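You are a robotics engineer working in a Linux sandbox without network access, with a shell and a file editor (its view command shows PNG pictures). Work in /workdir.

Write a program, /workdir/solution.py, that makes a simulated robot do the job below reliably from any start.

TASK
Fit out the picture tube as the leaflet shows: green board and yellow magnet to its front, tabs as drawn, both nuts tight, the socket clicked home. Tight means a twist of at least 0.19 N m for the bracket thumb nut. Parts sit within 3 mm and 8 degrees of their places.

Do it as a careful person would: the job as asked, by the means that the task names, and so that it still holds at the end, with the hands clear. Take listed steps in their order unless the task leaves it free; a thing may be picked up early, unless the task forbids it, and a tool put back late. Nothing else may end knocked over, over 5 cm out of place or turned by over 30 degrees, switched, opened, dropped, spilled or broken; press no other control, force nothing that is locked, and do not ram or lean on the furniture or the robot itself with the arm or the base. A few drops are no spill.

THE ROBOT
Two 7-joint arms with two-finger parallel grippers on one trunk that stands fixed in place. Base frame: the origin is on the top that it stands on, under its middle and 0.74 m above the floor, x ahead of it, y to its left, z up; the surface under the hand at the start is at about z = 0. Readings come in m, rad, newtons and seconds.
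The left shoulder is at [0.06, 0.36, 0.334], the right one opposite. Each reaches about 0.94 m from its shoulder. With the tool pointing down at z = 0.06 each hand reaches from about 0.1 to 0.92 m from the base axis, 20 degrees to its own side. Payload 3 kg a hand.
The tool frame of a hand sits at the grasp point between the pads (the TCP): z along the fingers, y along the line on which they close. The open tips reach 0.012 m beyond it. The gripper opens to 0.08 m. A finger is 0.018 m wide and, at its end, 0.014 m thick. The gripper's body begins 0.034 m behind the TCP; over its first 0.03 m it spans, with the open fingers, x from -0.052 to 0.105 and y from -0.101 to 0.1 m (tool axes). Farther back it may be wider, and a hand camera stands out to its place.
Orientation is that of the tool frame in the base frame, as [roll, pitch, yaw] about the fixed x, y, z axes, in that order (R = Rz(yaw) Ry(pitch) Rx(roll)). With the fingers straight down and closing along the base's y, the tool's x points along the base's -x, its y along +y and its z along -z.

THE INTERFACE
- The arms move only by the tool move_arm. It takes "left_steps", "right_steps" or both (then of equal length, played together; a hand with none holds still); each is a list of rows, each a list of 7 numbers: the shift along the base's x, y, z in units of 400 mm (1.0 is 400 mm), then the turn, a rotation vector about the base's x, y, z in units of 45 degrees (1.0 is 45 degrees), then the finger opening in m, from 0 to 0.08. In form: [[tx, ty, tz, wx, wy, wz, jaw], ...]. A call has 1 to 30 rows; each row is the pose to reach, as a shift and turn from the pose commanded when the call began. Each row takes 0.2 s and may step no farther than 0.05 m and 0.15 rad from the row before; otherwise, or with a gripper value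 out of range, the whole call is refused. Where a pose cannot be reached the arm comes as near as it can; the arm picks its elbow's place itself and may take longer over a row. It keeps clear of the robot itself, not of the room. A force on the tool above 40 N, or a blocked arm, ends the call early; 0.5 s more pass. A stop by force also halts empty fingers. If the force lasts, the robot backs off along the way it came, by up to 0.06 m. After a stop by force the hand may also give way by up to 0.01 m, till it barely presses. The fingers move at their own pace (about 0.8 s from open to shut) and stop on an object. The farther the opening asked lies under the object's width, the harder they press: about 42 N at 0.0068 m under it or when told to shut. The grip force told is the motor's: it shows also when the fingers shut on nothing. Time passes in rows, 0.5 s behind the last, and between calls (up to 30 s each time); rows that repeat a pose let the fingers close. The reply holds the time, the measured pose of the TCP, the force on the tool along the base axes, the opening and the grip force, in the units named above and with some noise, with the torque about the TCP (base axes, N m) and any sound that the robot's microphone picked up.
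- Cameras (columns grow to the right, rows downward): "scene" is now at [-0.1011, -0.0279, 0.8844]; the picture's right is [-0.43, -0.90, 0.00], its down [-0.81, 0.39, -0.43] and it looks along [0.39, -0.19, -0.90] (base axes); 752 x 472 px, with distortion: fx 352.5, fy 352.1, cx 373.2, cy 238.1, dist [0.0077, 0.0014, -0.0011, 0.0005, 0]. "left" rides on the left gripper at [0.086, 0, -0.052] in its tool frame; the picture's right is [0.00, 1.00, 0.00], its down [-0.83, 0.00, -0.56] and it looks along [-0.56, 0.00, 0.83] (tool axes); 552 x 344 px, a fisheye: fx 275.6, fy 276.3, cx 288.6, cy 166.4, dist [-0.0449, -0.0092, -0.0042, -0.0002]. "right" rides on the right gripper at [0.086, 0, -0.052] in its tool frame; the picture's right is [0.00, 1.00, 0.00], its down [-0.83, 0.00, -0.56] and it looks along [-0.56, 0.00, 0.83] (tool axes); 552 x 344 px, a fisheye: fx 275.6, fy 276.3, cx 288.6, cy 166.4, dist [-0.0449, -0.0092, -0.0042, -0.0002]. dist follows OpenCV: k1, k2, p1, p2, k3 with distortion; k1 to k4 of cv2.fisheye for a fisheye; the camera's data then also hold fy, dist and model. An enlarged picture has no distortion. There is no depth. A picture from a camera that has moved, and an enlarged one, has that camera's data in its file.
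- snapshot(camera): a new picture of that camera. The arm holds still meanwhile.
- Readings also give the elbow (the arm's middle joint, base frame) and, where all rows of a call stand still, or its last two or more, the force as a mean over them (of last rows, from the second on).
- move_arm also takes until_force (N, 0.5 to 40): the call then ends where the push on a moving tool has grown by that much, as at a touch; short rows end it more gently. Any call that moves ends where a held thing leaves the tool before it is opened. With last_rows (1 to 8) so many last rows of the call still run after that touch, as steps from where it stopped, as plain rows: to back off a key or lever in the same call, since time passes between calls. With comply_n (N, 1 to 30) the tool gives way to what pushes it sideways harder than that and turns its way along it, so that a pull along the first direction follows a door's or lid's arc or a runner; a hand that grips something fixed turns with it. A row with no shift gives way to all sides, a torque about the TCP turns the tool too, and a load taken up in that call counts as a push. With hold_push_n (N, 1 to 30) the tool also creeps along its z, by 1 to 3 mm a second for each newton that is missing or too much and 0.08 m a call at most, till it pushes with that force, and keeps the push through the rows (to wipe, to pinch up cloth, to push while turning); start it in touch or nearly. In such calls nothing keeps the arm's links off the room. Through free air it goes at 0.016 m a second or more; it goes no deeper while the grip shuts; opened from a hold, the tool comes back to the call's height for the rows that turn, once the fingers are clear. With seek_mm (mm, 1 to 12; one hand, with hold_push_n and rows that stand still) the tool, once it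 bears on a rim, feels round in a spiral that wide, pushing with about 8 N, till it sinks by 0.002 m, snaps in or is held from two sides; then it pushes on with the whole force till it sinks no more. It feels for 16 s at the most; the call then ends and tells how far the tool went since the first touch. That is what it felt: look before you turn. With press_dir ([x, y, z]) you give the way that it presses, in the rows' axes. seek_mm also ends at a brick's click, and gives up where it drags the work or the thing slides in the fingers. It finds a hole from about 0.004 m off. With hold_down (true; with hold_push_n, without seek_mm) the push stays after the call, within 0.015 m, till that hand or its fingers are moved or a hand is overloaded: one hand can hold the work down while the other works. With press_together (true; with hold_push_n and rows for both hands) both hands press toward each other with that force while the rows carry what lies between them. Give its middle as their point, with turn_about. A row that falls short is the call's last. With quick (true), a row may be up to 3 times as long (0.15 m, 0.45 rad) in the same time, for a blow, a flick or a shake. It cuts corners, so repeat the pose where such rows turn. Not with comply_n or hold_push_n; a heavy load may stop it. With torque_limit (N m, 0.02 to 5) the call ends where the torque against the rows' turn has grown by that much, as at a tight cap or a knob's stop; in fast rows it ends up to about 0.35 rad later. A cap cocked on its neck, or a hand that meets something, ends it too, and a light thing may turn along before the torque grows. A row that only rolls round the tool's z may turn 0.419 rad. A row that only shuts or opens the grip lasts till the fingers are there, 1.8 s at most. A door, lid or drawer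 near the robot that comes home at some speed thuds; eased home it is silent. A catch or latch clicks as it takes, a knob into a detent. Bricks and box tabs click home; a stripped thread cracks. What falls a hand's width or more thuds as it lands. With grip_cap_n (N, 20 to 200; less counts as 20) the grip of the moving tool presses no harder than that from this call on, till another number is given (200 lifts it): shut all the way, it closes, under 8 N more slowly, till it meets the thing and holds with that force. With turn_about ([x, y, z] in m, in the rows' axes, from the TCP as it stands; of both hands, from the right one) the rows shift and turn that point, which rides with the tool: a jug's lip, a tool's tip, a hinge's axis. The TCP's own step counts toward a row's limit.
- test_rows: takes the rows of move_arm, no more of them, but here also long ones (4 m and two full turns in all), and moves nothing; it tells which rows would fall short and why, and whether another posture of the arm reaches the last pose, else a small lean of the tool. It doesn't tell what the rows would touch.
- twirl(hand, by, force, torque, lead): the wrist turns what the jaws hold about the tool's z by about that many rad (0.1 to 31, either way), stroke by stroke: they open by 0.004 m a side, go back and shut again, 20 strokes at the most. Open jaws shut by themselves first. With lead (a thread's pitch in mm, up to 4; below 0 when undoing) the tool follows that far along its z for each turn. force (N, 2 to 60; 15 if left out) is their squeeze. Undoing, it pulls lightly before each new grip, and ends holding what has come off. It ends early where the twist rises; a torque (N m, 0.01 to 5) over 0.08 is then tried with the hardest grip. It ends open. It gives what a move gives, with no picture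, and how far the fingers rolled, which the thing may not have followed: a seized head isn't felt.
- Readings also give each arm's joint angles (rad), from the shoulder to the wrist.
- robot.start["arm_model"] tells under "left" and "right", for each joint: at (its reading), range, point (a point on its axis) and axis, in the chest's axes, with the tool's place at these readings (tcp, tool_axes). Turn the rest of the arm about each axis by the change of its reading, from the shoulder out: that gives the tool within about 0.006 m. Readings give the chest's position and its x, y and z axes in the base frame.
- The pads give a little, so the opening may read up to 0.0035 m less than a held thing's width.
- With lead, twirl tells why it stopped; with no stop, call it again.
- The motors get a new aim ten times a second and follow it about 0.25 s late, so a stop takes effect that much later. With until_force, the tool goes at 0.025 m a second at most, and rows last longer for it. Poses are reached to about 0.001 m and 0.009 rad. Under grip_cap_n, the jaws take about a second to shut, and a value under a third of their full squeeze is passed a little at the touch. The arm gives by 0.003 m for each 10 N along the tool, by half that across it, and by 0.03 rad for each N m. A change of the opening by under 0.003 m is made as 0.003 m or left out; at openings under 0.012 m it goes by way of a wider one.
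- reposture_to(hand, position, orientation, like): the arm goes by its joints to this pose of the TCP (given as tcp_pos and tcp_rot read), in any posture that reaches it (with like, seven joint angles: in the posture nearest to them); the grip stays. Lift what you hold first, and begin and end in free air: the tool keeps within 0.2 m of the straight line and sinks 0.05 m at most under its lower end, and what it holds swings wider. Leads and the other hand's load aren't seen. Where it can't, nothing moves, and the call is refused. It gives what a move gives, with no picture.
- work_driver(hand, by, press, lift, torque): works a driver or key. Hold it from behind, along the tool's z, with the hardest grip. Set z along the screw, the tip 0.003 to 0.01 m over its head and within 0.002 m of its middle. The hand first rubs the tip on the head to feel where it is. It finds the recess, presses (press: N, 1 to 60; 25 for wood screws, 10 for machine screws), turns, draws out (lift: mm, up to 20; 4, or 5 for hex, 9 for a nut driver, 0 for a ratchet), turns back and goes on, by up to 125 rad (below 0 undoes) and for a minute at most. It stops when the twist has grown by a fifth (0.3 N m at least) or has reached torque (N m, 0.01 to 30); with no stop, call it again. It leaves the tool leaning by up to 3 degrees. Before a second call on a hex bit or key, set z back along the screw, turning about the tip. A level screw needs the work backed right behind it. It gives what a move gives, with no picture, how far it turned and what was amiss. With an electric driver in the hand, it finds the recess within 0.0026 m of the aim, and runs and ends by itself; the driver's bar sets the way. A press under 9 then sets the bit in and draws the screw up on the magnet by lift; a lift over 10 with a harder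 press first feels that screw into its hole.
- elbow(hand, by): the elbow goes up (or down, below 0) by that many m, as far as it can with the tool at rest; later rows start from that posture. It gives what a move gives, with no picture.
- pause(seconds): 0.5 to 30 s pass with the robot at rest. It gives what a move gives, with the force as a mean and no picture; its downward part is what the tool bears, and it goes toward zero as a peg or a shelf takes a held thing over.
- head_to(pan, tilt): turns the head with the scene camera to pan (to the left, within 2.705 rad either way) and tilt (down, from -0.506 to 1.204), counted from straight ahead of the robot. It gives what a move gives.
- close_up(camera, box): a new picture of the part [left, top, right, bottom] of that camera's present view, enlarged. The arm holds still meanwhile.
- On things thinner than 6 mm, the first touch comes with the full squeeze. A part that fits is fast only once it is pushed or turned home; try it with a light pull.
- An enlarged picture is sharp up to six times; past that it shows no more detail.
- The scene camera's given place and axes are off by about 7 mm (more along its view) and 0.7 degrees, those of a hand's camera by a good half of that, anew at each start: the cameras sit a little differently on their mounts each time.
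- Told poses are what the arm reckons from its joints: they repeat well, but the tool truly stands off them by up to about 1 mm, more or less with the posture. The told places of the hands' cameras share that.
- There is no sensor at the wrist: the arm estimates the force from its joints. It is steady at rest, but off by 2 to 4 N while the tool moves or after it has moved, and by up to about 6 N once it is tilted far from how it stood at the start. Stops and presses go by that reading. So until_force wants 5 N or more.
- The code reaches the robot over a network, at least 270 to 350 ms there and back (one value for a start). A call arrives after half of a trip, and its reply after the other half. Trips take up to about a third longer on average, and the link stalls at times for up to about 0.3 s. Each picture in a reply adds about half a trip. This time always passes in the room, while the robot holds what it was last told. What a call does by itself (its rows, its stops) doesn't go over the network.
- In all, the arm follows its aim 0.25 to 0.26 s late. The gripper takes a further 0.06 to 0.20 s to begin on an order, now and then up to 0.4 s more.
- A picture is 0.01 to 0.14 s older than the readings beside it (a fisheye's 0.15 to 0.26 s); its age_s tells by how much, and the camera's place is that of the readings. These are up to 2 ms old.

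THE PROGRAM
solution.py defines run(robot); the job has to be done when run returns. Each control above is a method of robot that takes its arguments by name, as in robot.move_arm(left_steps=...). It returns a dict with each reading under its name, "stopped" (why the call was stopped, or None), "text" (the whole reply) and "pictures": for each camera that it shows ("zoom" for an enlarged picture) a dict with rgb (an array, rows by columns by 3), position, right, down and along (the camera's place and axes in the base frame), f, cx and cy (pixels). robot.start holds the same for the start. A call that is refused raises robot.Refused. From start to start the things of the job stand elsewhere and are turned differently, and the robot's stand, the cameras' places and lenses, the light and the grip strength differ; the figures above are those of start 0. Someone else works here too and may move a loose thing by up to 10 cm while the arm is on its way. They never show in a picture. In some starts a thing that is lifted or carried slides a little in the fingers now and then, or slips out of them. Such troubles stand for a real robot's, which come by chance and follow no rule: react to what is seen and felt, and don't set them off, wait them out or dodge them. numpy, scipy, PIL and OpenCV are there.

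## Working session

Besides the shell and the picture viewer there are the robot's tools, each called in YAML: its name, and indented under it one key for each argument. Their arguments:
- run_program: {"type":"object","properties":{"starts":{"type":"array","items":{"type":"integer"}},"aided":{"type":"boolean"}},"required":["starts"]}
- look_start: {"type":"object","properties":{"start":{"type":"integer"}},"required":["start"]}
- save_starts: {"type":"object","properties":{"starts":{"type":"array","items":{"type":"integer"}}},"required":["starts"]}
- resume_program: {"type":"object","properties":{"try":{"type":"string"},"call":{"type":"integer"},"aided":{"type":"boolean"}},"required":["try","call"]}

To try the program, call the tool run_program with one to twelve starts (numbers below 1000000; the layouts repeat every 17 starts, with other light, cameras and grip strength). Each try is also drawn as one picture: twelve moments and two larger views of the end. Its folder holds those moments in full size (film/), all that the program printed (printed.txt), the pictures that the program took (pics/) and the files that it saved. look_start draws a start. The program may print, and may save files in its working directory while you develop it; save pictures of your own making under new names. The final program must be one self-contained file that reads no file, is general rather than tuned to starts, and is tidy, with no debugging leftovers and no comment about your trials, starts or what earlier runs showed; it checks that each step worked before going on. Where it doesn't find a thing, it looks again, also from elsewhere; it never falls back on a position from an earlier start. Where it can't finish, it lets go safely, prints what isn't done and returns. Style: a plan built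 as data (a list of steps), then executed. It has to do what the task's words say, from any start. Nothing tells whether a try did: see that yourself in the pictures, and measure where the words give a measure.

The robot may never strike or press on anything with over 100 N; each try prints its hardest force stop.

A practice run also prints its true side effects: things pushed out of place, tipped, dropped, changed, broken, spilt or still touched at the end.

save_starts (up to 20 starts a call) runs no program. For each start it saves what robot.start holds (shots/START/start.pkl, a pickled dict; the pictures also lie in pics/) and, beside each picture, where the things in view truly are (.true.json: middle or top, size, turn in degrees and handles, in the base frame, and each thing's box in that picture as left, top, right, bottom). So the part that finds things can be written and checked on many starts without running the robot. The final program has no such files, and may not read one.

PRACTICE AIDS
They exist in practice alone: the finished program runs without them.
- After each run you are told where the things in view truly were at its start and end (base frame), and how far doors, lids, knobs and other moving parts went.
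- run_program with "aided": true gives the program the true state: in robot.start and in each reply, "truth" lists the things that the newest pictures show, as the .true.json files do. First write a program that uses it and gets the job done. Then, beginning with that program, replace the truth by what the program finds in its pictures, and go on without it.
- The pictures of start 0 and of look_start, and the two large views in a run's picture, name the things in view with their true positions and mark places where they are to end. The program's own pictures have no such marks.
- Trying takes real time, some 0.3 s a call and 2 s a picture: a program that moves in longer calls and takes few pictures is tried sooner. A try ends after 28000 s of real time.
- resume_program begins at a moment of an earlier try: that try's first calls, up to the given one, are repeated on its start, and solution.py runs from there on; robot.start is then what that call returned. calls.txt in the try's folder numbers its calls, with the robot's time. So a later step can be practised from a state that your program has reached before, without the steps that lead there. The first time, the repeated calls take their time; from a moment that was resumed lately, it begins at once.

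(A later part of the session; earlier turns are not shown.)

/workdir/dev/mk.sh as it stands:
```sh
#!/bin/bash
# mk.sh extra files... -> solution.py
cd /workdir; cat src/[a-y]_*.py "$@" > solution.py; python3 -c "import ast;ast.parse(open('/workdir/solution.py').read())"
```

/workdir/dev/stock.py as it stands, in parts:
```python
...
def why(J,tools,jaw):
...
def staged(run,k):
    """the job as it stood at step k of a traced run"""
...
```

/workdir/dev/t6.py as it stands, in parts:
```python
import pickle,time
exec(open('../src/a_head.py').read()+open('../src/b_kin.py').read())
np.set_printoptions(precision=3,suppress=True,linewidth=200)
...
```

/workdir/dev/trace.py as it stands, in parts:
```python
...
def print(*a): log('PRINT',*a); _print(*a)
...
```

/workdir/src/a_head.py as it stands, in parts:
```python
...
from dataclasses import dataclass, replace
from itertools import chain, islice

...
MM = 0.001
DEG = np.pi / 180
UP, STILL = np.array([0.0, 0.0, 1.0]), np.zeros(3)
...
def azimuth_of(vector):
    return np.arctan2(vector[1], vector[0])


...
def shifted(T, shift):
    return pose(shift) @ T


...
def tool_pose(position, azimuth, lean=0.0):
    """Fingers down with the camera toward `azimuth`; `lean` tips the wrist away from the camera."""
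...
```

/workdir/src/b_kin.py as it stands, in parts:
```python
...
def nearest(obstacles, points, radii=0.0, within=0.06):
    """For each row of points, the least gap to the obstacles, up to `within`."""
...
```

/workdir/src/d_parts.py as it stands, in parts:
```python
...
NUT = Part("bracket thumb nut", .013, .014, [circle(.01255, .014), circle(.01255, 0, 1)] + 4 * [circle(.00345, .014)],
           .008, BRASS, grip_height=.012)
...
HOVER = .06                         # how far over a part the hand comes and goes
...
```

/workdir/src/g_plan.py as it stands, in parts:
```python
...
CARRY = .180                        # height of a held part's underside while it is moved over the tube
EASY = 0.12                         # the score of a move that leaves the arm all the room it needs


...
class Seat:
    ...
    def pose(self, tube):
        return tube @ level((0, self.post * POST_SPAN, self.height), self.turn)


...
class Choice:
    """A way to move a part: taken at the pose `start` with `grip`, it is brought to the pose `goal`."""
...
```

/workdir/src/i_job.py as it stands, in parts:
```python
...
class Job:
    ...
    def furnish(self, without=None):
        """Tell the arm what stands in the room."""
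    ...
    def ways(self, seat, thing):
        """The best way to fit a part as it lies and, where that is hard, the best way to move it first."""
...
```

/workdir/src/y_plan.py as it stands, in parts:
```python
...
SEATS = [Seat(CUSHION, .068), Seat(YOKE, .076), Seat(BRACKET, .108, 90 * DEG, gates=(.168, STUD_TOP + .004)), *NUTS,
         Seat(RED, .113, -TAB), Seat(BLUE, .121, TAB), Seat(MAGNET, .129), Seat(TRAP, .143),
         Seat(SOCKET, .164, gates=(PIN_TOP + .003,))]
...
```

```bash
cd /workdir; cat dev/x2.py dev/trace.py dev/log.py dev/stock.py dev/mkres.py dev/lg.sh; cat dev/w15.py
```

```text
def run(robot):
    R=Logged(robot); J=Job(R); A=J.arm; th=[t for t in J.things if t.part is NUT][0]; J.furnish(); A.set_jaw(.08)
    def ask(T,jaw):
        t=R.test_rows(right_steps=steps_of([((T-A.T)[:3,3],turn_between(A.T,T),jaw)]))['text']; return 'X' if 'no clear' in t else 'm' if 'would meet' in t else '.' if 'every row' in t else 'o'
    def top(side,lean,d,e,sg=-1):
        T=tool_pose((0,0,0),side*DEG,lean*DEG)
        tip=np.array([(a,sg*.054,.012) for a in (-.009,.009)])@T[:3,:3].T; low=tip[tip[:,2].argmin()]
        return shifted(T,th.T[:3,3]+UP*NUT.height+sg*T[:3,1]*d*MM+heading(side*DEG)*e*MM-low)
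    def tr(): 
        J.eye.zoom(apply(th.T,NUT.outline()),.02); t=_tr('bracket thumb nut',th.T[:3,3]); print('nut',t['centre'],t['tilt'],'tcp',A.T[:3,3],A.force,A.stopped and A.stopped[:40])
    T=top(345,-30,0,2); A.reach([shifted(T,UP*h) for h in (.04,.02)])
    th.T=at_height(J.look_at(th),0); J.furnish(without=th); best=[]
    T=top(344,-24,7,4)
    A.glide(shifted(T,UP*.04+T[:3,1]*.015)); A.glide(shifted(T,UP*.005+T[:3,1]*.015)); A.glide(shifted(T,UP*.005)); tr(); print(T[:3,3]); A.lower(shifted(T,-UP*.004),step=MM,until_force=12); tr()
    A.nudge(-UP*.002); tr()
    for k in range(3): A.nudge(A.T[:3,1]*.01,step=.004); tr()
    A.nudge(UP*.03); tr()

# ---------------------------------------------------------------- development trace
import sys, traceback, functools
META=[]; JOB=[]
def _tr(name,near=None):
    L=JOB[0].robot; c=[t for k,t in L.truth.items() if t['name']==name]
    if near is not None: c.sort(key=lambda t:np.linalg.norm(np.subtract(t['centre'],near)))
    return c[0] if c else None
def _fmt(T): return '(%.1f %.1f %.1f) az %.1f tilt %.1f'%(*(T[:3,3]*1000),azimuth_of(T[:3,0])/DEG,np.arccos(min(1,T[2,2]))/DEG)
def _short(a):
    if isinstance(a,Seat): return a.part.name+str(a.post or '')
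    if isinstance(a,Thing): return a.part.name+_fmt(a.T)
    if isinstance(a,Choice): return 'score %.3f side %.0f lean %.0f slide %.3f'%(a.score,a.grip.side/DEG,a.grip.lean/DEG,a.grip.slide)
    if isinstance(a,np.ndarray): return _fmt(a) if a.shape==(4,4) else str(a)
    return str(a)[:60]
def _wrap(name):
    f=getattr(Job,name)
    def g(s,*a,**k):
        log(name,*map(_short,a)); t=time.process_time()
        r=f(s,*a,**k)
        if name in('gauge_tube','calibrate','locate_tube'):
            tr=_tr('picture tube'); log('  -> tube',_fmt(s.tube),'truth',tr and (tr['centre'],tr['yaw']))
        if name=='gauge_hold':
            T=s.arm.T@np.linalg.inv(s.tool); tr=_tr(s.held.name,T[:3,3]); log('  -> held',_fmt(T),'truth',tr and (tr['centre'],tr['yaw'],tr['tilt']))
        if name=='sight':
            tr=_tr(a[0].part.name,a[0].pose(s.tube)[:3,3]); log('  -> seen',r is not None and _fmt(r),'truth',tr and (tr['centre'],tr['yaw'],tr['tilt']))
        if name=='take_stock':
            for th in s.things:
                tr=_tr(th.part.name,th.T[:3,3]); log('  ->',_short(th),'truth',tr and (tr['centre'],tr['yaw']))
            pickle.dump(dict(things=[(t.part.name,t.T) for t in s.things],rests=[(r.centre,np.arctan2(r.sin,r.cos)) for r in s.rests],heights=s.relief.heights,tube=s.tube,mount=s.eye.mount,truth=s.robot.truth),open('stock%d.pkl'%s.rounds,'wb'))
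        if name in('take_stock','fetch','locate_tube'): log('  cpu %.0f s'%(time.process_time()-t))
        return r
    setattr(Job,name,g)
for _n in [n for n,f in vars(Job).items() if callable(f) and n not in('__init__','viewpoints','furnish','underside','check_hold','holds','take_nut') and not isinstance(f,staticmethod)]: _wrap(_n)
PLAN=[(n,getattr(Job,f.__name__),*a) for n,f,*a in PLAN]
_fit=fit_edges
def fit_edges(*a,**k):
    r=_fit(*a,**k); who=sys._getframe(1).f_code.co_name
    if who not in('sightings','find_tube'): log('     fit',who,'share %.2f'%r[1],_fmt(r[0]))
    return r
_sight=sightings
def sightings(view,bench,part,centre,reach,keep=4):
    r=_sight(view,bench,part,centre,reach,keep)
    if reach<.1: log('     sightings',part.name,['%.2f %s'%(s,_fmt(T)) for s,T in r[:2]])
    return r
for _n in('whole','cut'):
    def _mk(f):
        def g(s,*a):
            v=f(s,*a); J=JOB[0]; fr=sys._getframe(1)
            while fr.f_code.co_name in('zoom','g','<listcomp>'): fr=fr.f_back
            META.append(dict(n=J.robot.n+1,who=fr.f_code.co_name,T=J.arm.T,tool=J.tool,held=J.held and J.held.name,tube=J.tube,mount=s.mount,bench=J.bench,width=J.arm.width,fitted=len(J.fitted),truth=dict(J.robot.truth)))
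            return v
        return g
    setattr(Eye,_n,_mk(getattr(Eye,_n)))
_print=print
def print(*a): log('PRINT',*a); _print(*a)
_init=Job.__init__
def _new(s,robot): JOB.append(s); _init(s,robot)
Job.__init__=_new
_attempt=attempt
def attempt(job,name,*a):
    k=[i for i,s in enumerate(PLAN) if s[0]==name and tuple(s[1:])==a]
    if k and job.relief:
        pickle.dump(dict(things=[(t.part.name,t.T) for t in job.things or []],rests=[(r.centre,np.arctan2(r.sin,r.cos)) for r in job.rests],heights=job.relief.heights.astype(np.float16),tube=job.tube,mount=job.eye.mount,bench=job.bench,fitted=len(job.fitted),jaw=job.arm.jaw,call=job.robot.n,truth=job.robot.truth),open('state_%d.pkl'%k[0],'wb'))
        log('STEP',k[0],name,'call',job.robot.n)
    return _attempt(job,name,*a)
_run=run
def run(robot):
    try: _run(Logged(robot))
    except Exception: _print(traceback.format_exc()[-900:]); log(traceback.format_exc())
    pickle.dump(META,open('meta.pkl','wb'))

# ---------------------------------------------------------------- development log
import pickle, time
np.set_printoptions(precision=4, suppress=True, linewidth=220)
import builtins
LOG=open('log.txt','w')
def log(*a,**k): builtins.print(*a,file=LOG,flush=True)
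class Logged:
    def __init__(s, robot):
        s.r=robot; s.start=robot.start; s.Refused=robot.Refused; s.n=0; s.truth={}; s.tag=''; s.shots=[]; s.learn(robot.start)
    def learn(s,o):
        for t in o.get('truth') or []:
            k=t['name']
            if k=='bracket thumb nut':
                old=[q for q in s.truth if q.startswith(k)]
                near=[q for q in old if np.linalg.norm(np.subtract(s.truth[q]['centre'],t['centre']))<0.02]
                k=near[0] if near else k+str(len(old))
            s.truth[k]=t
    def __getattr__(s,name):
        f=getattr(s.r,name)
        def call(**kw):
            t=time.time()
            try: o=f(**kw)
            except s.Refused as e:
                log('   REFUSED',name,str(e)[:200],np.round(kw.get('like',[]),2).tolist()); raise
            s.n+=1; s.learn(o)
            extra=[l for l in o['text'].split('\n') if not l.startswith(('left','right_','chest','head','time','right joints allow')) and 'of its own' not in l]
            if name in('snapshot','close_up'): log('   #%d %s %s'%(s.n,name,s.tag),flush=True)
            elif 'right_tcp_pos' in o:
                log('   #%d %s t=%.0f (%.1f) p=%s w=%.4f g=%.0f F=%s Tz=%s'%(s.n,name[:6],o['time_s'],time.time()-t,o['right_tcp_pos'],o['right_width'],o['right_gripper_force'],o['right_contact_force'],o['right_ft_torque'][2]),*(['q=%s'%np.round(o['right_joint angles'],2).tolist()] if name=='reposture_to' else []),(o['stopped'] or '')[:110],*[e[:110] for e in extra if e!=o['stopped'] and 'stops so far' not in e],flush=True)
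            return o
        return call
exec(open('/workdir/dev/vis.py').read())
def rundir(n,pat='03[12]'): return glob.glob('/workdir/runs/%s_start%d'%(pat,n))[0]
def stocked(n):
    run=rundir(n); J=Job(Fake(n%17)); S=load(sorted(glob.glob(run+'/stock*.pkl'))[-1]); J.tube=S['tube']; J.eye.mount=S['mount']
    J.things=[Thing(PARTS[k],T) for k,T in S['things']]; J.rests=[Block(c,a,REST_HALF,REST_TOP) for c,a in S['rests']]
    R=J.relief=Relief.__new__(Relief); R.heights=S['heights']; R.field=None
    xs,ys,R.zs=(np.arange(a,b,R.STEP) for a,b in zip(R.LOW,R.HIGH)); R.floor=np.stack(np.meshgrid(xs,ys,[0],indexing='ij'),-1)[:,:,0]
    R.centre,R.radius,R.top=(R.LOW+R.HIGH)[:2]/2,1,R.CEILING+.02
    J.truth=S['truth']; J.run=run
    return J
def pic(run,m,mount=None):
    f=glob.glob(run+'/pics/%03d_*.json'%m['n']); f=[g for g in f if 'true' not in g][0]; d=json.load(open(f)); d['rgb']=np.array(Image.open(f[:-4]+'png').convert('RGB'))
    return View(d,m['mount'] if mount is None else mount)
def mapim(J,k=4):
    R=J.relief; im=cv2.applyColorMap(np.uint8(np.clip(R.heights/0.29*255,0,255)),cv2.COLORMAP_TURBO)[...,::-1]*(R.heights[...,None]>0)
    J.furnish()
    for o in J.arm.space.room[2:]+J.arm.space.body[:3]+J.arm.space.body[4:]: im[o.distance(R.floor-UP)<0]=200
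    return cv2.resize(im[::-1,::-1][:,40:-20].copy(),None,fx=k,fy=k,interpolation=cv2.INTER_NEAREST)
def why(J,tools,jaw):
    S=J.arm.space; hand=hand_points(jaw); full=S.room; out=[]; S.room=[]; base=S.hand_gaps(np.array(tools),hand)[0].min()
    for o in full:
        S.room=[o]; g=S.hand_gaps(np.array(tools),hand)[0].min()
        if g<0.008 and g<base-1e-6: out.append('%s@%s %.1f'%(type(o).__name__,np.round(o.centre,2),g*1000))
    S.room=full; own=S.hand_gaps(np.array(tools),hand)[1].min()
    arm=[]
    for T in tools:
        q=J.arm.kin.postures(T)
        if not len(q): arm.append('unreach'); continue
        r,o=S.arm_gaps(q); m=J.arm.kin.margin(q); sc=np.min([(r-.006)*7,(o-SELF_GAP)*11,m],0); k=sc.argmax(); arm.append('r%.0f o%.0f m%.2f'%(r[k]*1000,o[k]*1000,m[k]))
    return 'own %.0f | %s | %s'%(own*1000,'; '.join(out),'; '.join(arm))
def soft(J,tools,jaw):
    S=J.arm.space; r,o,_=S.hand_gaps(np.array(tools),hand_points(jaw)); sc=min((r.min()-.0015)*25,(o.min()-SELF_GAP)*11)
    if sc<-.25: return sc
    for T in tools:
        q=J.arm.kin.postures(T)
        if not len(q): return -1
        r,o=S.arm_gaps(q); sc=min(sc,np.min([(r-.006)*7,(o-SELF_GAP)*11,J.arm.kin.margin(q)],0).max())
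    return sc
def upto(n,name,near):
    J=stocked(n); th=min([t for t in J.things if name in t.part.name],key=lambda t:np.linalg.norm(t.T[:2,3]-near))
    k=[s.part for s in SEATS].index(th.part)+(th.part is NUT); J.fitted=SEATS[:k]; J.things=[t for t in J.things if t.part not in [s.part for s in J.fitted]]; J.furnish(without=th)
    return J,th
def metas(run):
    M=load(run+'/meta.pkl'); F=sorted([f for f in glob.glob(run+'/pics/*.png') if not os.path.basename(f).startswith('000_')],key=lambda f:int(os.path.basename(f).split('_')[0]))
    assert len(F)==len(M),(len(F),len(M))
    for m,f in zip(M,F): m['n']=int(os.path.basename(f).split('_')[0]); m['file']=f
    return M
def staged(run,k):
    """the job as it stood at step k of a traced run"""
    run='/workdir/runs/'+run; J=Job(Fake(int(run.split('start')[1])%17)); S=load(run+'/state_%d.pkl'%k); J.tube=S['tube']; J.eye.mount=S['mount']; J.bench=S['bench']; J.fitted=SEATS[:S['fitted']]
    J.things=[Thing(PARTS[k],T) for k,T in S['things']]; J.rests=[Block(c,a,REST_HALF,REST_TOP) for c,a in S['rests']]
    R=J.relief=Relief.__new__(Relief); R.heights=S['heights'].astype(float); R.field=None
    xs,ys,R.zs=(np.arange(a,b,R.STEP) for a,b in zip(R.LOW,R.HIGH)); R.floor=np.stack(np.meshgrid(xs,ys,[0],indexing='ij'),-1)[:,:,0]
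    R.centre,R.radius,R.top=(R.LOW+R.HIGH)[:2]/2,1,R.CEILING+.02; J.truth=S['truth']; J.run=run; J.furnish()
    return J
# mkres.py run step [last step] -> dev/res.py
import sys,pickle,base64,zlib,os,glob
run,k=sys.argv[1],int(sys.argv[2]); last=int(sys.argv[3]) if len(sys.argv)>3 else 99
f='/workdir/runs/%s/state_%d.pkl'%(run,k)
if os.path.exists(f): S=pickle.load(open(f,'rb'))
else:
    S=pickle.load(open('/workdir/runs/%s/stock1.pkl'%run,'rb')); M=pickle.load(open('/workdir/runs/%s/meta.pkl'%run,'rb')); n=k-4 if k<9 else 5 if k<11 else k-6
    m=[m for m in M if m['fitted']==n][0]; S.update(tube=m['tube'],bench=m['bench'],fitted=n,jaw=.04,call='?')
    done=['rubber cushion ring','deflection yoke','yoke bracket','bracket thumb nut','bracket thumb nut','red centring ring','blue centring ring','focus magnet','ion trap'][:n]
    S['things']=[t for t in S['things'] if t[0] not in done]
S.pop('truth',None); print('call',S['call'])
open('/workdir/dev/res.py','w').write('''
import base64,zlib
_S=pickle.loads(zlib.decompress(base64.b64decode(%r)))
_P={p.name:p for p in (CUSHION,YOKE,BRACKET,NUT,RED,BLUE,MAGNET,TRAP,SOCKET)}
_new2=Job.__init__
def _res(J,robot):
    st=robot.start=dict(robot.start); st['arm_model']=_AM; st['pictures']={'right':robot.snapshot(camera='right')['pictures']['right']}; robot.n=0
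    _new2(J,robot); S=_S; J.tube=S['tube']; J.eye.mount=S['mount']; J.bench=S['bench']; J.fitted=SEATS[:S['fitted']]; J.arm.jaw=S['jaw']; J.rounds=1
    J.things=[Thing(_P[k],T) for k,T in S['things']]; J.rests=[Block(c,a,REST_HALF,REST_TOP) for c,a in S['rests']]
    R=J.relief=Relief.__new__(Relief); R.heights=S['heights'].astype(float); R.field=None
    xs,ys,R.zs=(np.arange(a,b,R.STEP) for a,b in zip(R.LOW,R.HIGH)); R.floor=np.stack(np.meshgrid(xs,ys,[0],indexing='ij'),-1)[:,:,0]
    R.centre,R.radius,R.top=(R.LOW+R.HIGH)[:2]/2,1,R.CEILING+.02
Job.__init__=_res
_AM=%r
_att=attempt
def attempt(job,name,*a):
    k=[i for i,s in enumerate(PLAN) if s[0]==name and tuple(s[1:])==a]
    return True if k and not %d<=k[0]<=%d else _att(job,name,*a)
'''%(base64.b64encode(zlib.compress(pickle.dumps(S))).decode(),pickle.load(open('/workdir/shots/1/start.pkl','rb'))['arm_model'],k,last))
#!/bin/bash
# lg.sh run from-pattern lines
grep -v "repost\|snapshot\|close_up" runs/$1/log.txt | sed 's/ q=\[.*\]//; s/move_a //' | cut -c1-${4:-170} | grep -m1 -A$3 -- "$2"
exec(open('/workdir/dev/stock.py').read())
J=staged('048_start25',8); th=[t for t in J.things if t.part is NUT][0]; J.furnish(without=th); part=NUT
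def hook(side,lean,slide,roll,sg=-1):
    T=pose((0,0,0),heading(side*DEG)*roll*DEG)@tool_pose((0,0,0),side*DEG,lean*DEG)
    tip=np.array([(a,sg*.04,.012) for a in (-.009,.009)])@T[:3,:3].T; low=tip[tip[:,2].argmin()]
    across=np.cross(heading(side*DEG),UP); across*=np.sign(across@T[:3,1])
    return shifted(T,th.T[:3,3]+UP*(part.height-.004)+sg*across*(part.radius+.002)+heading(side*DEG)*slide*MM-low)
def top(side,lean,d,roll,sg=-1):
    T=pose((0,0,0),heading(side*DEG)*roll*DEG)@tool_pose((0,0,0),side*DEG,lean*DEG)
    tip=np.array([(a,sg*.054,.012) for a in (-.009,.009)])@T[:3,:3].T; low=tip[tip[:,2].argmin()]
    return shifted(T,th.T[:3,3]+UP*part.height+sg*T[:3,1]*d*MM*(1,1,0)-low)
for f,k in ((hook,3),(top,7)):
  R=[]
  for side in range(330,366,4):
    for lean in range(-39,-18,3):
        for roll in (-5,0,5,10,15,20,25):
            T=f(side,lean,k,roll); r,o,h=J.arm.space.hand_gaps(T[None],hand_points(.08))
            if r[0]>.002 and o[0]>.021 and h[0]>.002: R.append((min(r[0]*2,o[0]-.02),side,lean,roll,r[0]*1000,o[0]*1000,h[0]*1000,why(J,[T],.08)))
  for r in sorted(R,reverse=True)[:10]: print(f.__name__,'%.4f %d %d roll %d room %.1f own %.1f h %.1f %s'%r)
```

```bash
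cd /workdir; cat dev/w1.py; cat dev/vis.py; ls runs | tail -60 | tr '\n' ' '
```

```text
exec(open('/workdir/dev/stock.py').read())
def fm(c): return '%.3f'%c.score+(' s%.0f l%.0f sl%.0f a%.0f'%(c.grip.side/DEG,c.grip.lean/DEG,c.grip.slide/MM,c.grip.aside/MM) if c.grip else '')
for n in map(int,sys.argv[1:]):
    J=stocked(n); t0=time.time(); k=0
    for seat in SEATS:
        part=seat.part; t=time.time()
        direct,detour,thing=max([(*J.ways(seat,th),th) for th in J.things if th.part is part],key=lambda w:max(w[0].score,.3*w[1].score))
        k+=direct.score<=.6*detour.score
        if max(direct.score,detour.score)<.06 or (part is BRACKET and detour.score): print('%d %-10s %s direct %s detour %s %.0fs'%(n,part.name[-10:],thing.T[:2,3],fm(direct),fm(detour),time.time()-t))
        J.things.remove(thing); J.fitted.append(seat)
    print(n,'detours',k,'%.0fs'%(time.time()-t0),'asked',Fake.asked,end='; ')
exec(open('/workdir/dev/common.py').read())
from PIL import Image
RUNS=sorted(glob.glob('/workdir/runs/029_start*')+glob.glob('/workdir/runs/030_start*'),key=lambda r:int(r.split('start')[1]))
RUNS=[r for r in RUNS if os.path.exists(r+'/truth.pkl')]
def tile(ims,cols,out='/workdir/pics/a.png'):
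    h=max(i.shape[0] for i in ims); w=max(i.shape[1] for i in ims); rows=(len(ims)+cols-1)//cols
    W=np.zeros((rows*h,cols*w,3),np.uint8)
    for k,i in enumerate(ims):
        i=np.clip(i,0,255)
        if i.ndim==2: i=np.dstack([i]*3)
        W[k//cols*h:k//cols*h+i.shape[0],k%cols*w:k%cols*w+i.shape[1]]=i
    Image.fromarray(W).save(out)
def rectify(v,T,half,n=540,grid=0.005,gamma=1):
    g=plane(np.zeros(3),half,2*half/n)[:n,:n]; im=sample(v.rgb,v.project(apply(T,g)))[::-1].copy()
    im=255*(im/255)**gamma
    if grid:
        o=im.copy(); c=np.ceil(n/2)
        for k in range(-int(half/grid),int(half/grid)+1):
            i=int(round(k*grid*n/2/half+c)); col=(255,255,0) if k==0 else (0,255,255)
            cv2.line(o,(i,0),(i,n),col,1); cv2.line(o,(0,n-1-i),(n,n-1-i),col,1)
        im=0.8*im+0.2*o
    return im
def overlay(v,edges,T,size=420,crop=1.25,text='',gamma=0.8):
    p=apply(T,edges[:,0]); u=v.project(p); s=v.T[:3,3]-p; ok=(s*(edges[:,2]@T[:3,:3].T)).sum(1)>0.1*np.linalg.norm(s,axis=1)
    c=(u.min(0)+u.max(0))/2; h=(u.max(0)-u.min(0)).max()/2*crop; k=size/2/h
    im=cv2.warpAffine(v.rgb,np.array([[k,0,size/2-k*c[0]],[0,k,size/2-k*c[1]]]),(size,size),flags=cv2.INTER_CUBIC)
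    im=(255*(np.clip(im,0,255)/255)**gamma).astype(np.uint8)
    for q in ((u[ok]-c)*k+size/2): cv2.circle(im,tuple(np.rint(q*16).astype(int)),12,(0,255,255),-1,cv2.LINE_AA,4)
    cv2.putText(im,text,(3,14),0,0.45,(255,255,0),1)
    return im
033_start13 033_start15 034_start1 034_start10 034_start13 034_start15 034_start16 034_start4 035_start1 036_start1 037_start1 038_start1 039_start1 040_start4 041_start15 042_start0 042_start1 042_start11 042_start12 042_start14 042_start16 042_start2 042_start3 042_start5 042_start6 042_start7 042_start9 043_start0 044_start11 045_start11 046_start11 047_start0 047_start1 047_start2 047_start3 048_start0 048_start1 048_start10 048_start11 048_start12 048_start13 048_start15 048_start25 048_start4 048_start6 048_start8 048_start9 049_start1 050_start1 051_start15 052_start25 053_start25 054_start25 055_start25 056_start25 057_start25 058_start25 059_start25 060_start25 061_start25 
```

```bash
cd /workdir; dev/mk.sh; export OMP_NUM_THREADS=1; (timeout 550 python3 dev/w1.py 17 18 19 20 21 22 23 24 > /tmp/w1a.txt 2>&1 &) ; timeout 550 python3 dev/w1.py 25 26 27 28 29 30 33 > /tmp/w1b.txt 2>&1; sleep 20; cat /tmp/w1a.txt; echo; cat /tmp/w1b.txt; cat dev/common.py
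```

```text
Traceback (most recent call last):
  File "/workdir/dev/w1.py", line 4, in <module>
    J=stocked(n); t0=time.time(); k=0
  File "<string>", line 4, in stocked
  File "<string>", line 2, in rundir
IndexError: list index out of range

Traceback (most recent call last):
  File "/workdir/dev/w1.py", line 4, in <module>
    J=stocked(n); t0=time.time(); k=0
  File "<string>", line 4, in stocked
  File "<string>", line 2, in rundir
IndexError: list index out of range
import pickle,time,json,sys,os,glob
exec(''.join(open(f).read() for f in sorted(glob.glob('/workdir/src/[a-y]_*.py'))))
np.set_printoptions(precision=3,suppress=True,linewidth=200)
PARTS={p.name:p for p in (CUSHION,YOKE,BRACKET,NUT,RED,BLUE,MAGNET,TRAP,SOCKET)}
class Fake:
    class Refused(Exception): pass
    asked=0
    def test_rows(s,**k): Fake.asked+=1; return dict(text='')
    def __init__(s,n): s.start=pickle.load(open(f'/workdir/shots/{n}/start.pkl','rb'))
def part_pose(t):
    p=PARTS[t['name']]; az=(t['yaw']-(0 if p is BRACKET else 90))*DEG
    c=np.array(t['centre'],float); c[2]=t['foot_top_z'][0] if 'foot_top_z' in t else p.lies_at[0]
    if p.nose: c-=heading(az)*(p.nose.reach-max(p.radius,p.foot))/2
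    return level(c,az)
def truth(n):
    T={}
    for c in ['scene','right','left']:
        for t in json.load(open(f'/workdir/shots/{n}/pics/000_{c}.true.json'))['things']: T[(t['name'],tuple(t['centre']))]=t
    return list(T.values())
TY={0:-.4,1:-.25,2:-.45,3:-.4,4:-.25,5:-.35,6:-.4,7:-.35,8:-.35,9:-.35,10:-.4,11:-.35,12:-.35,13:-.45,14:-.35,15:-.45,16:-.35}
def fixed_room(things,ty):
    room=[Block((0.125,ty-0.323),0,(0.135,0.055),0.105),Block((0.15,ty-0.6),0,(0.1,0.2),0.11),Block((0.414,ty-0.565),0,(0.097,0.21),0.265)]
    for t in things:
        if t['name']=='picture tube leaflet': room.append(Block(t['centre'],(t['yaw']+90)*DEG,(0.097,0.21),0.265))
        if t['name']=='bracket rest': room.append(Block(t['centre'],t['yaw']*DEG,(0.022,0.045),0.014))
    return room
def all_truth(n):
    """things of a layout"""
    return truth(n)
def load(f): return pickle.load(open(f,'rb'))
```

```bash
cd /workdir; ls -d runs/03[12]*| tr '\n' ' '; export OMP_NUM_THREADS=1; (timeout 550 python3 dev/w1.py 0 1 2 3 4 5 6 7 > /tmp/w1a.txt 2>&1 &) ; timeout 550 python3 dev/w1.py 8 9 10 11 12 13 14 15 16 > /tmp/w1b.txt 2>&1; sleep 20; cat /tmp/w1a.txt; echo; cat /tmp/w1b.txt
```

```text
runs/031_start0 runs/031_start1 runs/031_start2 runs/031_start3 runs/031_start4 runs/031_start5 runs/031_start6 runs/031_start7 runs/031_start8 runs/032_start10 runs/032_start11 runs/032_start12 runs/032_start13 runs/032_start14 runs/032_start15 runs/032_start16 runs/032_start9 
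8 ke bracket [ 0.312 -0.474] direct 0.026 s0 l30 sl-60 a0 detour 0.064 s0 l20 sl-60 a0 4s
8  thumb nut [ 0.153 -0.422] direct 0.000 detour 0.000 10s
8 detours 3 35s asked 7; 9 ke bracket [ 0.348 -0.484] direct 0.000 detour 0.082 s0 l20 sl60 a0 3s
9 detours 3 11s asked 14; 10 detours 2 9s asked 24; 11 detours 1 8s asked 27; 12 detours 1 13s asked 32; 13 detours 1 28s asked 50; 14 detours 2 20s asked 50; 15 ion trap   [ 0.347 -0.296] direct 0.057 s-25 l35 sl0 a0 detour 0.000 0s
15 detours 0 10s asked 50; 16 detours 1 15s asked 63; 
```

```bash
cd /workdir; sleep 30; cat /tmp/w1a.txt; ps aux | grep w1.py | head -3
```

```text
agent    10558  0.0  0.0   7696  3176 ?        S    12:38   0:00 timeout 550 python3 dev/w1.py 0 1 2 3 4 5 6 7
agent    10583  0.0  0.0   4320  2628 ?        S    12:41   0:00 grep w1.py
```

```bash
cd /workdir; cat /tmp/w1a.txt; echo; grep -n "isn't in the hand\|left the tool\|leaves\|slipped" runs/04[2-8]_start*/log.txt | cut -c1-260 | head -20; cat runs/061_start25/log.txt | cut -c1-200 | head -40
```

```text
runs/042_start2/log.txt:105:   #64 move_a t=146 (1.6) p=[0.4596, -0.1775, 0.0165] w=0.0350 g=18 F=[0.3, -1.5, 1.8] Tz=-0.03 stopped in row 2 (right hand): the held thing left the tool; the commanded pose is now the measured one
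runs/042_start6/log.txt:105:   #64 move_a t=152 (2.4) p=[0.419, -0.079, 0.016] w=0.0374 g=2 F=[-3.9, 0.7, -1.1] Tz=0.42 stopped in row 2 (right hand): the held thing left the tool; the commanded pose is now the measured one
runs/042_start6/log.txt:107:   #66 move_a t=155 (2.6) p=[0.4188, -0.0789, 0.0161] w=0.0390 g=1 F=[-3.6, 0.7, -1.1] Tz=0.4 stopped in row 2 (right hand): the held thing left the tool; the commanded pose is now the measured one
runs/042_start6/log.txt:109:   #68 move_a t=158 (2.4) p=[0.4187, -0.0789, 0.0161] w=0.0351 g=19 F=[-3.8, 0.5, -1.0] Tz=0.41 stopped in row 2 (right hand): the held thing left the tool; the commanded pose is now the measured one
runs/042_start7/log.txt:80:   #47 move_a t=127 (5.0) p=[0.1708, -0.1785, 0.0169] w=0.0393 g=3 F=[0.8, -0.1, -1.5] Tz=-0.33 stopped in row 2 (right hand): the held thing left the tool; the commanded pose is now the measured one
runs/042_start7/log.txt:234:PRINT fit the bracket thumb nut: the bracket thumb nut isn't in the hand
runs/042_start9/log.txt:279:   #147 repost t=306 (4.6) p=[0.2989, -0.5727, 0.078] w=0.0000 g=25 F=[-1.1, -0.3, -1.8] Tz=-0.09 q=[0.81, 0.61, -1.38, 2.72, -2.13, -0.11, 0.55] stopped (right hand): the held thing left the tool; the commanded pose is now the meas
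runs/042_start9/log.txt:281:PRINT fit the bracket thumb nut: stopped (right hand): the held thing left the tool; the commanded pose is now the measured one
runs/048_start1/log.txt:83:   #55 move_a t=123 (1.6) p=[0.098, -0.0197, 0.0158] w=0.0356 g=16 F=[0.1, 0.0, 0.8] Tz=-0.15 stopped in row 2 (right hand): the held thing left the tool; the commanded pose is now the measured one
runs/048_start1/log.txt:85:   #57 move_a t=126 (2.3) p=[0.0981, -0.0198, 0.0156] w=0.0357 g=17 F=[-0.1, -0.2, 1.0] Tz=-0.06 stopped in row 2 (right hand): the held thing left the tool; the commanded pose is now the measured one
runs/048_start1/log.txt:87:   #59 move_a t=129 (1.3) p=[0.0982, -0.0199, 0.0154] w=0.0357 g=16 F=[-0.1, -0.3, 0.8] Tz=-0.09 stopped in row 2 (right hand): the held thing left the tool; the commanded pose is now the measured one
runs/048_start1/log.txt:89:   #61 move_a t=132 (1.6) p=[0.0981, -0.0198, 0.0156] w=0.0357 g=16 F=[-0.5, -0.2, 0.6] Tz=-0.05 stopped in row 2 (right hand): the held thing left the tool; the commanded pose is now the measured one
runs/048_start1/log.txt:91:   #63 move_a t=134 (1.6) p=[0.0982, -0.0198, 0.0154] w=0.0357 g=16 F=[-0.8, 0.2, 1.0] Tz=-0.06 stopped in row 2 (right hand): the held thing left the tool; the commanded pose is now the measured one
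runs/048_start1/log.txt:92:PRINT fit the rubber cushion ring: the rubber cushion ring isn't in the hand
runs/048_start1/log.txt:162:   #116 move_a t=238 (1.6) p=[0.0981, -0.0194, 0.0156] w=0.0357 g=17 F=[-0.8, -0.4, 1.0] Tz=-0.08 stopped in row 2 (right hand): the held thing left the tool; the commanded pose is now the measured one
runs/048_start1/log.txt:164:   #118 move_a t=241 (1.8) p=[0.0981, -0.0194, 0.0156] w=0.0376 g=1 F=[-0.8, -0.4, 1.1] Tz=-0.08 stopped in row 2 (right hand): the held thing left the tool; the commanded pose is now the measured one
runs/048_start1/log.txt:166:   #120 move_a t=244 (1.5) p=[0.0981, -0.0194, 0.0155] w=0.0357 g=16 F=[-0.7, -0.2, 0.9] Tz=-0.09 stopped in row 2 (right hand): the held thing left the tool; the commanded pose is now the measured one
runs/048_start1/log.txt:168:   #122 move_a t=246 (2.6) p=[0.0981, -0.0194, 0.0155] w=0.0360 g=16 F=[-0.8, -0.2, 0.9] Tz=-0.08 stopped in row 2 (right hand): the held thing left the tool; the commanded pose is now the measured one
runs/048_start1/log.txt:170:   #124 move_a t=249 (1.8) p=[0.0982, -0.0194, 0.0154] w=0.0357 g=17 F=[-0.8, -0.2, 0.8] Tz=-0.08 stopped in row 2 (right hand): the held thing left the tool; the commanded pose is now the measured one
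runs/048_start1/log.txt:171:PRINT fit the rubber cushion ring: the rubber cushion ring isn't in the hand
   #1 snapshot 
   #1 move_a t=310 (2.2) p=[0.258, -0.4161, 0.2071] w=0.0799 g=0 F=[0.6, 1.4, -0.5] Tz=-0.11 
   #2 repost t=314 (5.4) p=[0.3896, -0.5441, 0.1989] w=0.0799 g=0 F=[0.4, -1.1, -1.3] Tz=0.04 q=[-0.94, -0.39, 0.5, 2.9, 1.52, 0.46, -0.07] 
   #3 repost t=317 (3.2) p=[0.1452, -0.5361, 0.1168] w=0.0799 g=0 F=[-0.1, 0.9, 0.4] Tz=-0.07 q=[-0.92, 0.04, 0.28, 2.85, 2.56, -0.45, 0.1] 
   #4 repost t=318 (2.2) p=[0.1392, -0.4745, 0.0689] w=0.0799 g=0 F=[2.0, 0.5, 1.3] Tz=-0.07 q=[-0.62, 0.44, 0.05, 2.68, 2.82, -0.55, 0.02] 
look_at bracket thumb nut(152.9 -422.5 0.0) az 0.0 tilt 0.0
   #5 close_up 
     fit <genexpr> share 0.67 (152.3 -422.2 0.2) az 0.0 tilt 0.0
     fit <genexpr> share 0.31 (163.7 -431.4 -0.5) az 0.0 tilt 0.0
     fit <genexpr> share 0.28 (162.1 -432.9 -0.4) az 0.0 tilt 0.0
     sightings bracket thumb nut ['0.67 (152.3 -422.2 0.2) az 0.0 tilt 0.0', '0.31 (163.7 -431.4 -0.5) az 0.0 tilt 0.0']
   #6 move_a t=320 (1.7) p=[0.1358, -0.4818, 0.0681] w=0.0799 g=0 F=[2.4, -0.4, 0.3] Tz=-0.08 
   #7 move_a t=321 (2.4) p=[0.1357, -0.4823, 0.0334] w=0.0799 g=0 F=[0.4, 1.5, 3.0] Tz=-0.07 
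   #8 move_a t=322 (1.3) p=[0.1398, -0.4681, 0.0339] w=0.0799 g=0 F=[0.2, -0.1, 0.4] Tz=-0.09 
   #9 close_up 
PRINT nut [0.153, -0.421, 0.007] 0 tcp [ 0.1398 -0.4681  0.0339] [ 0.2 -0.1  0.4] None
PRINT [ 0.14   -0.4675  0.0286]
   #10 move_a t=326 (4.8) p=[0.1401, -0.467, 0.0282] w=0.0799 g=0 F=[0.0, 1.4, 10.8] Tz=0.0 
   #11 close_up 
PRINT nut [0.153, -0.421, 0.007] 0 tcp [ 0.1401 -0.467   0.0282] [ 0.   1.4 10.8] None
   #12 move_a t=327 (2.7) p=[0.1401, -0.4671, 0.0278] w=0.0799 g=0 F=[-0.2, 1.5, 16.6] Tz=-0.04 
   #13 close_up 
PRINT nut [0.153, -0.421, 0.007] 0 tcp [ 0.1401 -0.4671  0.0278] [-0.2  1.5 16.6] None
   #14 move_a t=329 (2.0) p=[0.1385, -0.4755, 0.0279] w=0.0799 g=0 F=[2.7, 6.2, 16.5] Tz=-0.15 
   #15 close_up 
PRINT nut [0.151, -0.43, 0.007] 0 tcp [ 0.1385 -0.4755  0.0279] [ 2.7  6.2 16.5] None
   #16 move_a t=331 (2.0) p=[0.1353, -0.4847, 0.0277] w=0.0799 g=0 F=[4.8, 9.5, 17.5] Tz=0.05 
   #17 close_up 
PRINT nut [0.148, -0.439, 0.007] 1 tcp [ 0.1353 -0.4847  0.0277] [ 4.8  9.5 17.5] None
   #18 move_a t=333 (4.2) p=[0.1328, -0.4939, 0.0277] w=0.0799 g=0 F=[5.0, 9.2, 18.2] Tz=-0.07 
   #19 close_up 
PRINT nut [0.145, -0.448, 0.007] 1 tcp [ 0.1328 -0.4939  0.0277] [ 5.   9.2 18.2] None
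   #20 move_a t=335 (2.5) p=[0.1321, -0.4959, 0.0523] w=0.0799 g=0 F=[1.6, 2.1, -2.0] Tz=0.01 
   #21 close_up 
PRINT nut [0.145, -0.448, 0.007] 0 tcp [ 0.1321 -0.4959  0.0523] [ 1.6  2.1 -2. ] None
```

```bash
cd /workdir; cat /tmp/w1a.txt; pkill -f w1.py; export OMP_NUM_THREADS=1; (timeout 200 python3 -u dev/w1.py 0 1 2 3 > /tmp/w1a.txt 2>&1 &) ; timeout 200 python3 -u dev/w1.py 4 5 6 7 > /tmp/w1b.txt 2>&1; cat /tmp/w1a.txt; echo; cat /tmp/w1b.txt
```

```text
0 detours 2 13s asked 17; 1 detours 2 58s asked 41; 2 tring ring [ 0.265 -0.219] direct 0.056 s-7 l45 sl0 a0 detour 0.000 1s
2 detours 2 13s asked 46; 3 ke bracket [ 0.279 -0.534] direct 0.059 s0 l40 sl-60 a0 detour 0.000 0s
3 detours 2 25s asked 48; 
4 detours 1 48s asked 14; 5 ke bracket [ 0.357 -0.484] direct 0.000 detour 0.081 s0 l20 sl60 a0 5s
5 detours 4 30s asked 26; 6 ke bracket [ 0.306 -0.526] direct 0.000 detour 0.098 s0 l20 sl-60 a0 2s
6 detours 5 31s asked 48; 7 ke bracket [ 0.281 -0.486] direct 0.060 s0 l40 sl-50 a0 detour 0.000 0s
7 detours 4 25s asked 87; 
```

```bash
cd /workdir; python3 - <<'E'
import re
p='src/g_plan.py'; s=open(p).read()
s=s.replace('''EASY = 0.12                         # the score of a move that leaves the arm all the room it needs
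''','''EASY, DOUBTFUL = 0.12, 0.04         # the scores of moves that leave the arm all the room it needs, and hardly any
DRAG = .05                          # how far a part is drawn out of a tight place
''')
s+='''
    def way_to_drag(self, part, T):
        """The best way to draw a part into more room by one open finger on its top: the tool's first and last pose."""
        space, top, best = self.arm.space, T[:3, 3] + UP * part.height, Choice()
        for side, finger in product(np.arange(0, 360, 4) * DEG, (1, -1)):
            shift = -finger * DRAG * tool_pose(top, side)[:3, 1]
            room = nearest(space.room + space.body, top + np.outer((0, .5, 1), shift)[:, None], within=.2)
            gain = min(1, 2 * np.diff(room).min() / (DRAG / 2))
            for lean in np.arange(-39, 40, 3) * DEG:
                if gain * EASY > best.score:
                    tool = tool_pose(top, side, lean) @ pose((.005 * np.sign(lean), -finger * .047, -.012))
                    tools = [shifted(tool, way) for way in (shift / 3 + UP * HOVER, shift / 3, STILL, shift)]
                    score = gain * min(EASY, self.score(tools, .08))
                    if score > best.score:
                        best = Choice(score, start=tool, goal=tools[-1])
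        return best
'''
open(p,'w').write(s)
p='src/a_head.py'; s=open(p).read()
s=s.replace('from itertools import chain, islice','from itertools import chain, islice, product')
open(p,'w').write(s)
E
cat > dev/w17.py <<'E'
exec(open('/workdir/dev/stock.py').read())
def fm(c): return '%.3f'%c.score+(' s%.0f l%.0f sl%.0f a%.0f'%(c.grip.side/DEG,c.grip.lean/DEG,c.grip.slide/MM,c.grip.aside/MM) if c.grip else '')
J=staged('048_start25',8); th=[t for t in J.things if t.part is NUT][0]; seat=SEATS[4]; print(th.T[:3,3])
for k in range(2):
    J.furnish(without=th); t=time.time(); c=J.grips.way_to_drag(NUT,th.T); sh=(c.goal-c.start)[:3,3]
    print('%.3f'%c.score,azimuth_of(c.start[:3,0])/DEG,np.arcsin(c.start[2,0])/DEG,c.start[:3,3],sh,why(J,[c.start,c.goal],.08),time.time()-t)
    T0=th.T
    for f in (.5,.7,.9,1.2):
        th.T=shifted(T0,sh*f); t=time.time(); d,e=J.ways(seat,th); print('  ',f,th.T[:2,3],fm(d),fm(e),'%.0f'%(time.time()-t))
    th.T=shifted(T0,sh*.9)
E
OMP_NUM_THREADS=1 python3 dev/w17.py
```

```text
[ 0.153 -0.422  0.   ]
0.019 -24.0 -24.0 [ 0.134 -0.466  0.027] [-0.02  -0.046  0.   ] own 24 | Relief@[ 0.38 -0.3 ] 1.6; Block@[ 0.26 -0.35] 7.0; Block@[ 0.26 -0.35] 3.8; Block@[ 0.26 -0.35] 6.0; Pillar@[ 0.26 -0.42] 4.8 | r42 o40 m0.20; r21 o40 m0.13 4.110896110534668
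   0.5 [ 0.143 -0.445] 0.000 0.066 s89 l45 sl-1 a19 19
   0.7 [ 0.139 -0.454] 0.015 s0 l45 sl0 a0 0.074 s89 l43 sl-2 a20 21
   0.9 [ 0.135 -0.464] 0.045 s0 l45 sl0 a0 0.077 s142 l48 sl1 a-17 27
   1.2 [ 0.128 -0.477] 0.124 s0 l45 sl0 a0 0.000 1
0.053 -40.00000000000002 -12.0 [ 0.103 -0.498  0.027] [-0.032 -0.038  0.   ] own 33 | Relief@[ 0.38 -0.3 ] 4.5 | r45 o40 m0.20; r57 o41 m0.21 4.173569440841675
   0.5 [ 0.119 -0.483] 0.053 s0 l45 sl0 a0 0.000 1
   0.7 [ 0.112 -0.49 ] 0.071 s0 l45 sl0 a0 0.000 1
   0.9 [ 0.106 -0.498] 0.062 s0 l35 sl0 a0 0.000 1
   1.2 [ 0.096 -0.51 ] 0.112 s0 l35 sl0 a0 0.000 1
```

```bash
cd /workdir; sed -i 's/^DRAG = .05  /DRAG = .035 /' src/g_plan.py; sed -i 's/for f in (.5,.7,.9,1.2)/for f in (.9,)/; s/for k in range(2)/for k in range(3)/' dev/w17.py; OMP_NUM_THREADS=1 python3 dev/w17.py
```

```text
[ 0.153 -0.422  0.   ]
0.039 -19.99999999999999 -24.0 [ 0.137 -0.467  0.027] [-0.012 -0.033  0.   ] own 26 | Block@[ 0.26 -0.35] 7.1; Block@[ 0.26 -0.35] 6.0; Block@[ 0.26 -0.35] 6.0 | r37 o40 m0.21; r29 o40 m0.16 3.586918592453003
   0.9 [ 0.142 -0.452] 0.017 s0 l45 sl0 a0 0.072 s88 l44 sl1 a18 17
0.106 -28.000000000000004 -14.999999999999998 [ 0.119 -0.493  0.027] [-0.016 -0.031  0.   ] own 31 | Relief@[ 0.38 -0.3 ] 4.6 | r48 o40 m0.22; r40 o40 m0.23 3.310054302215576
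   0.9 [ 0.127 -0.48 ] 0.143 s0 l45 sl0 a0 0.000 1
0.035 -40.000000000000014 6.0 [ 0.1   -0.518  0.026] [-0.022 -0.027  0.   ] own 25 |  | r55 o37 m0.09; r51 o42 m0.15 3.9140830039978027
   0.9 [ 0.107 -0.504] 0.100 s0 l35 sl0 a0 0.000 1
```

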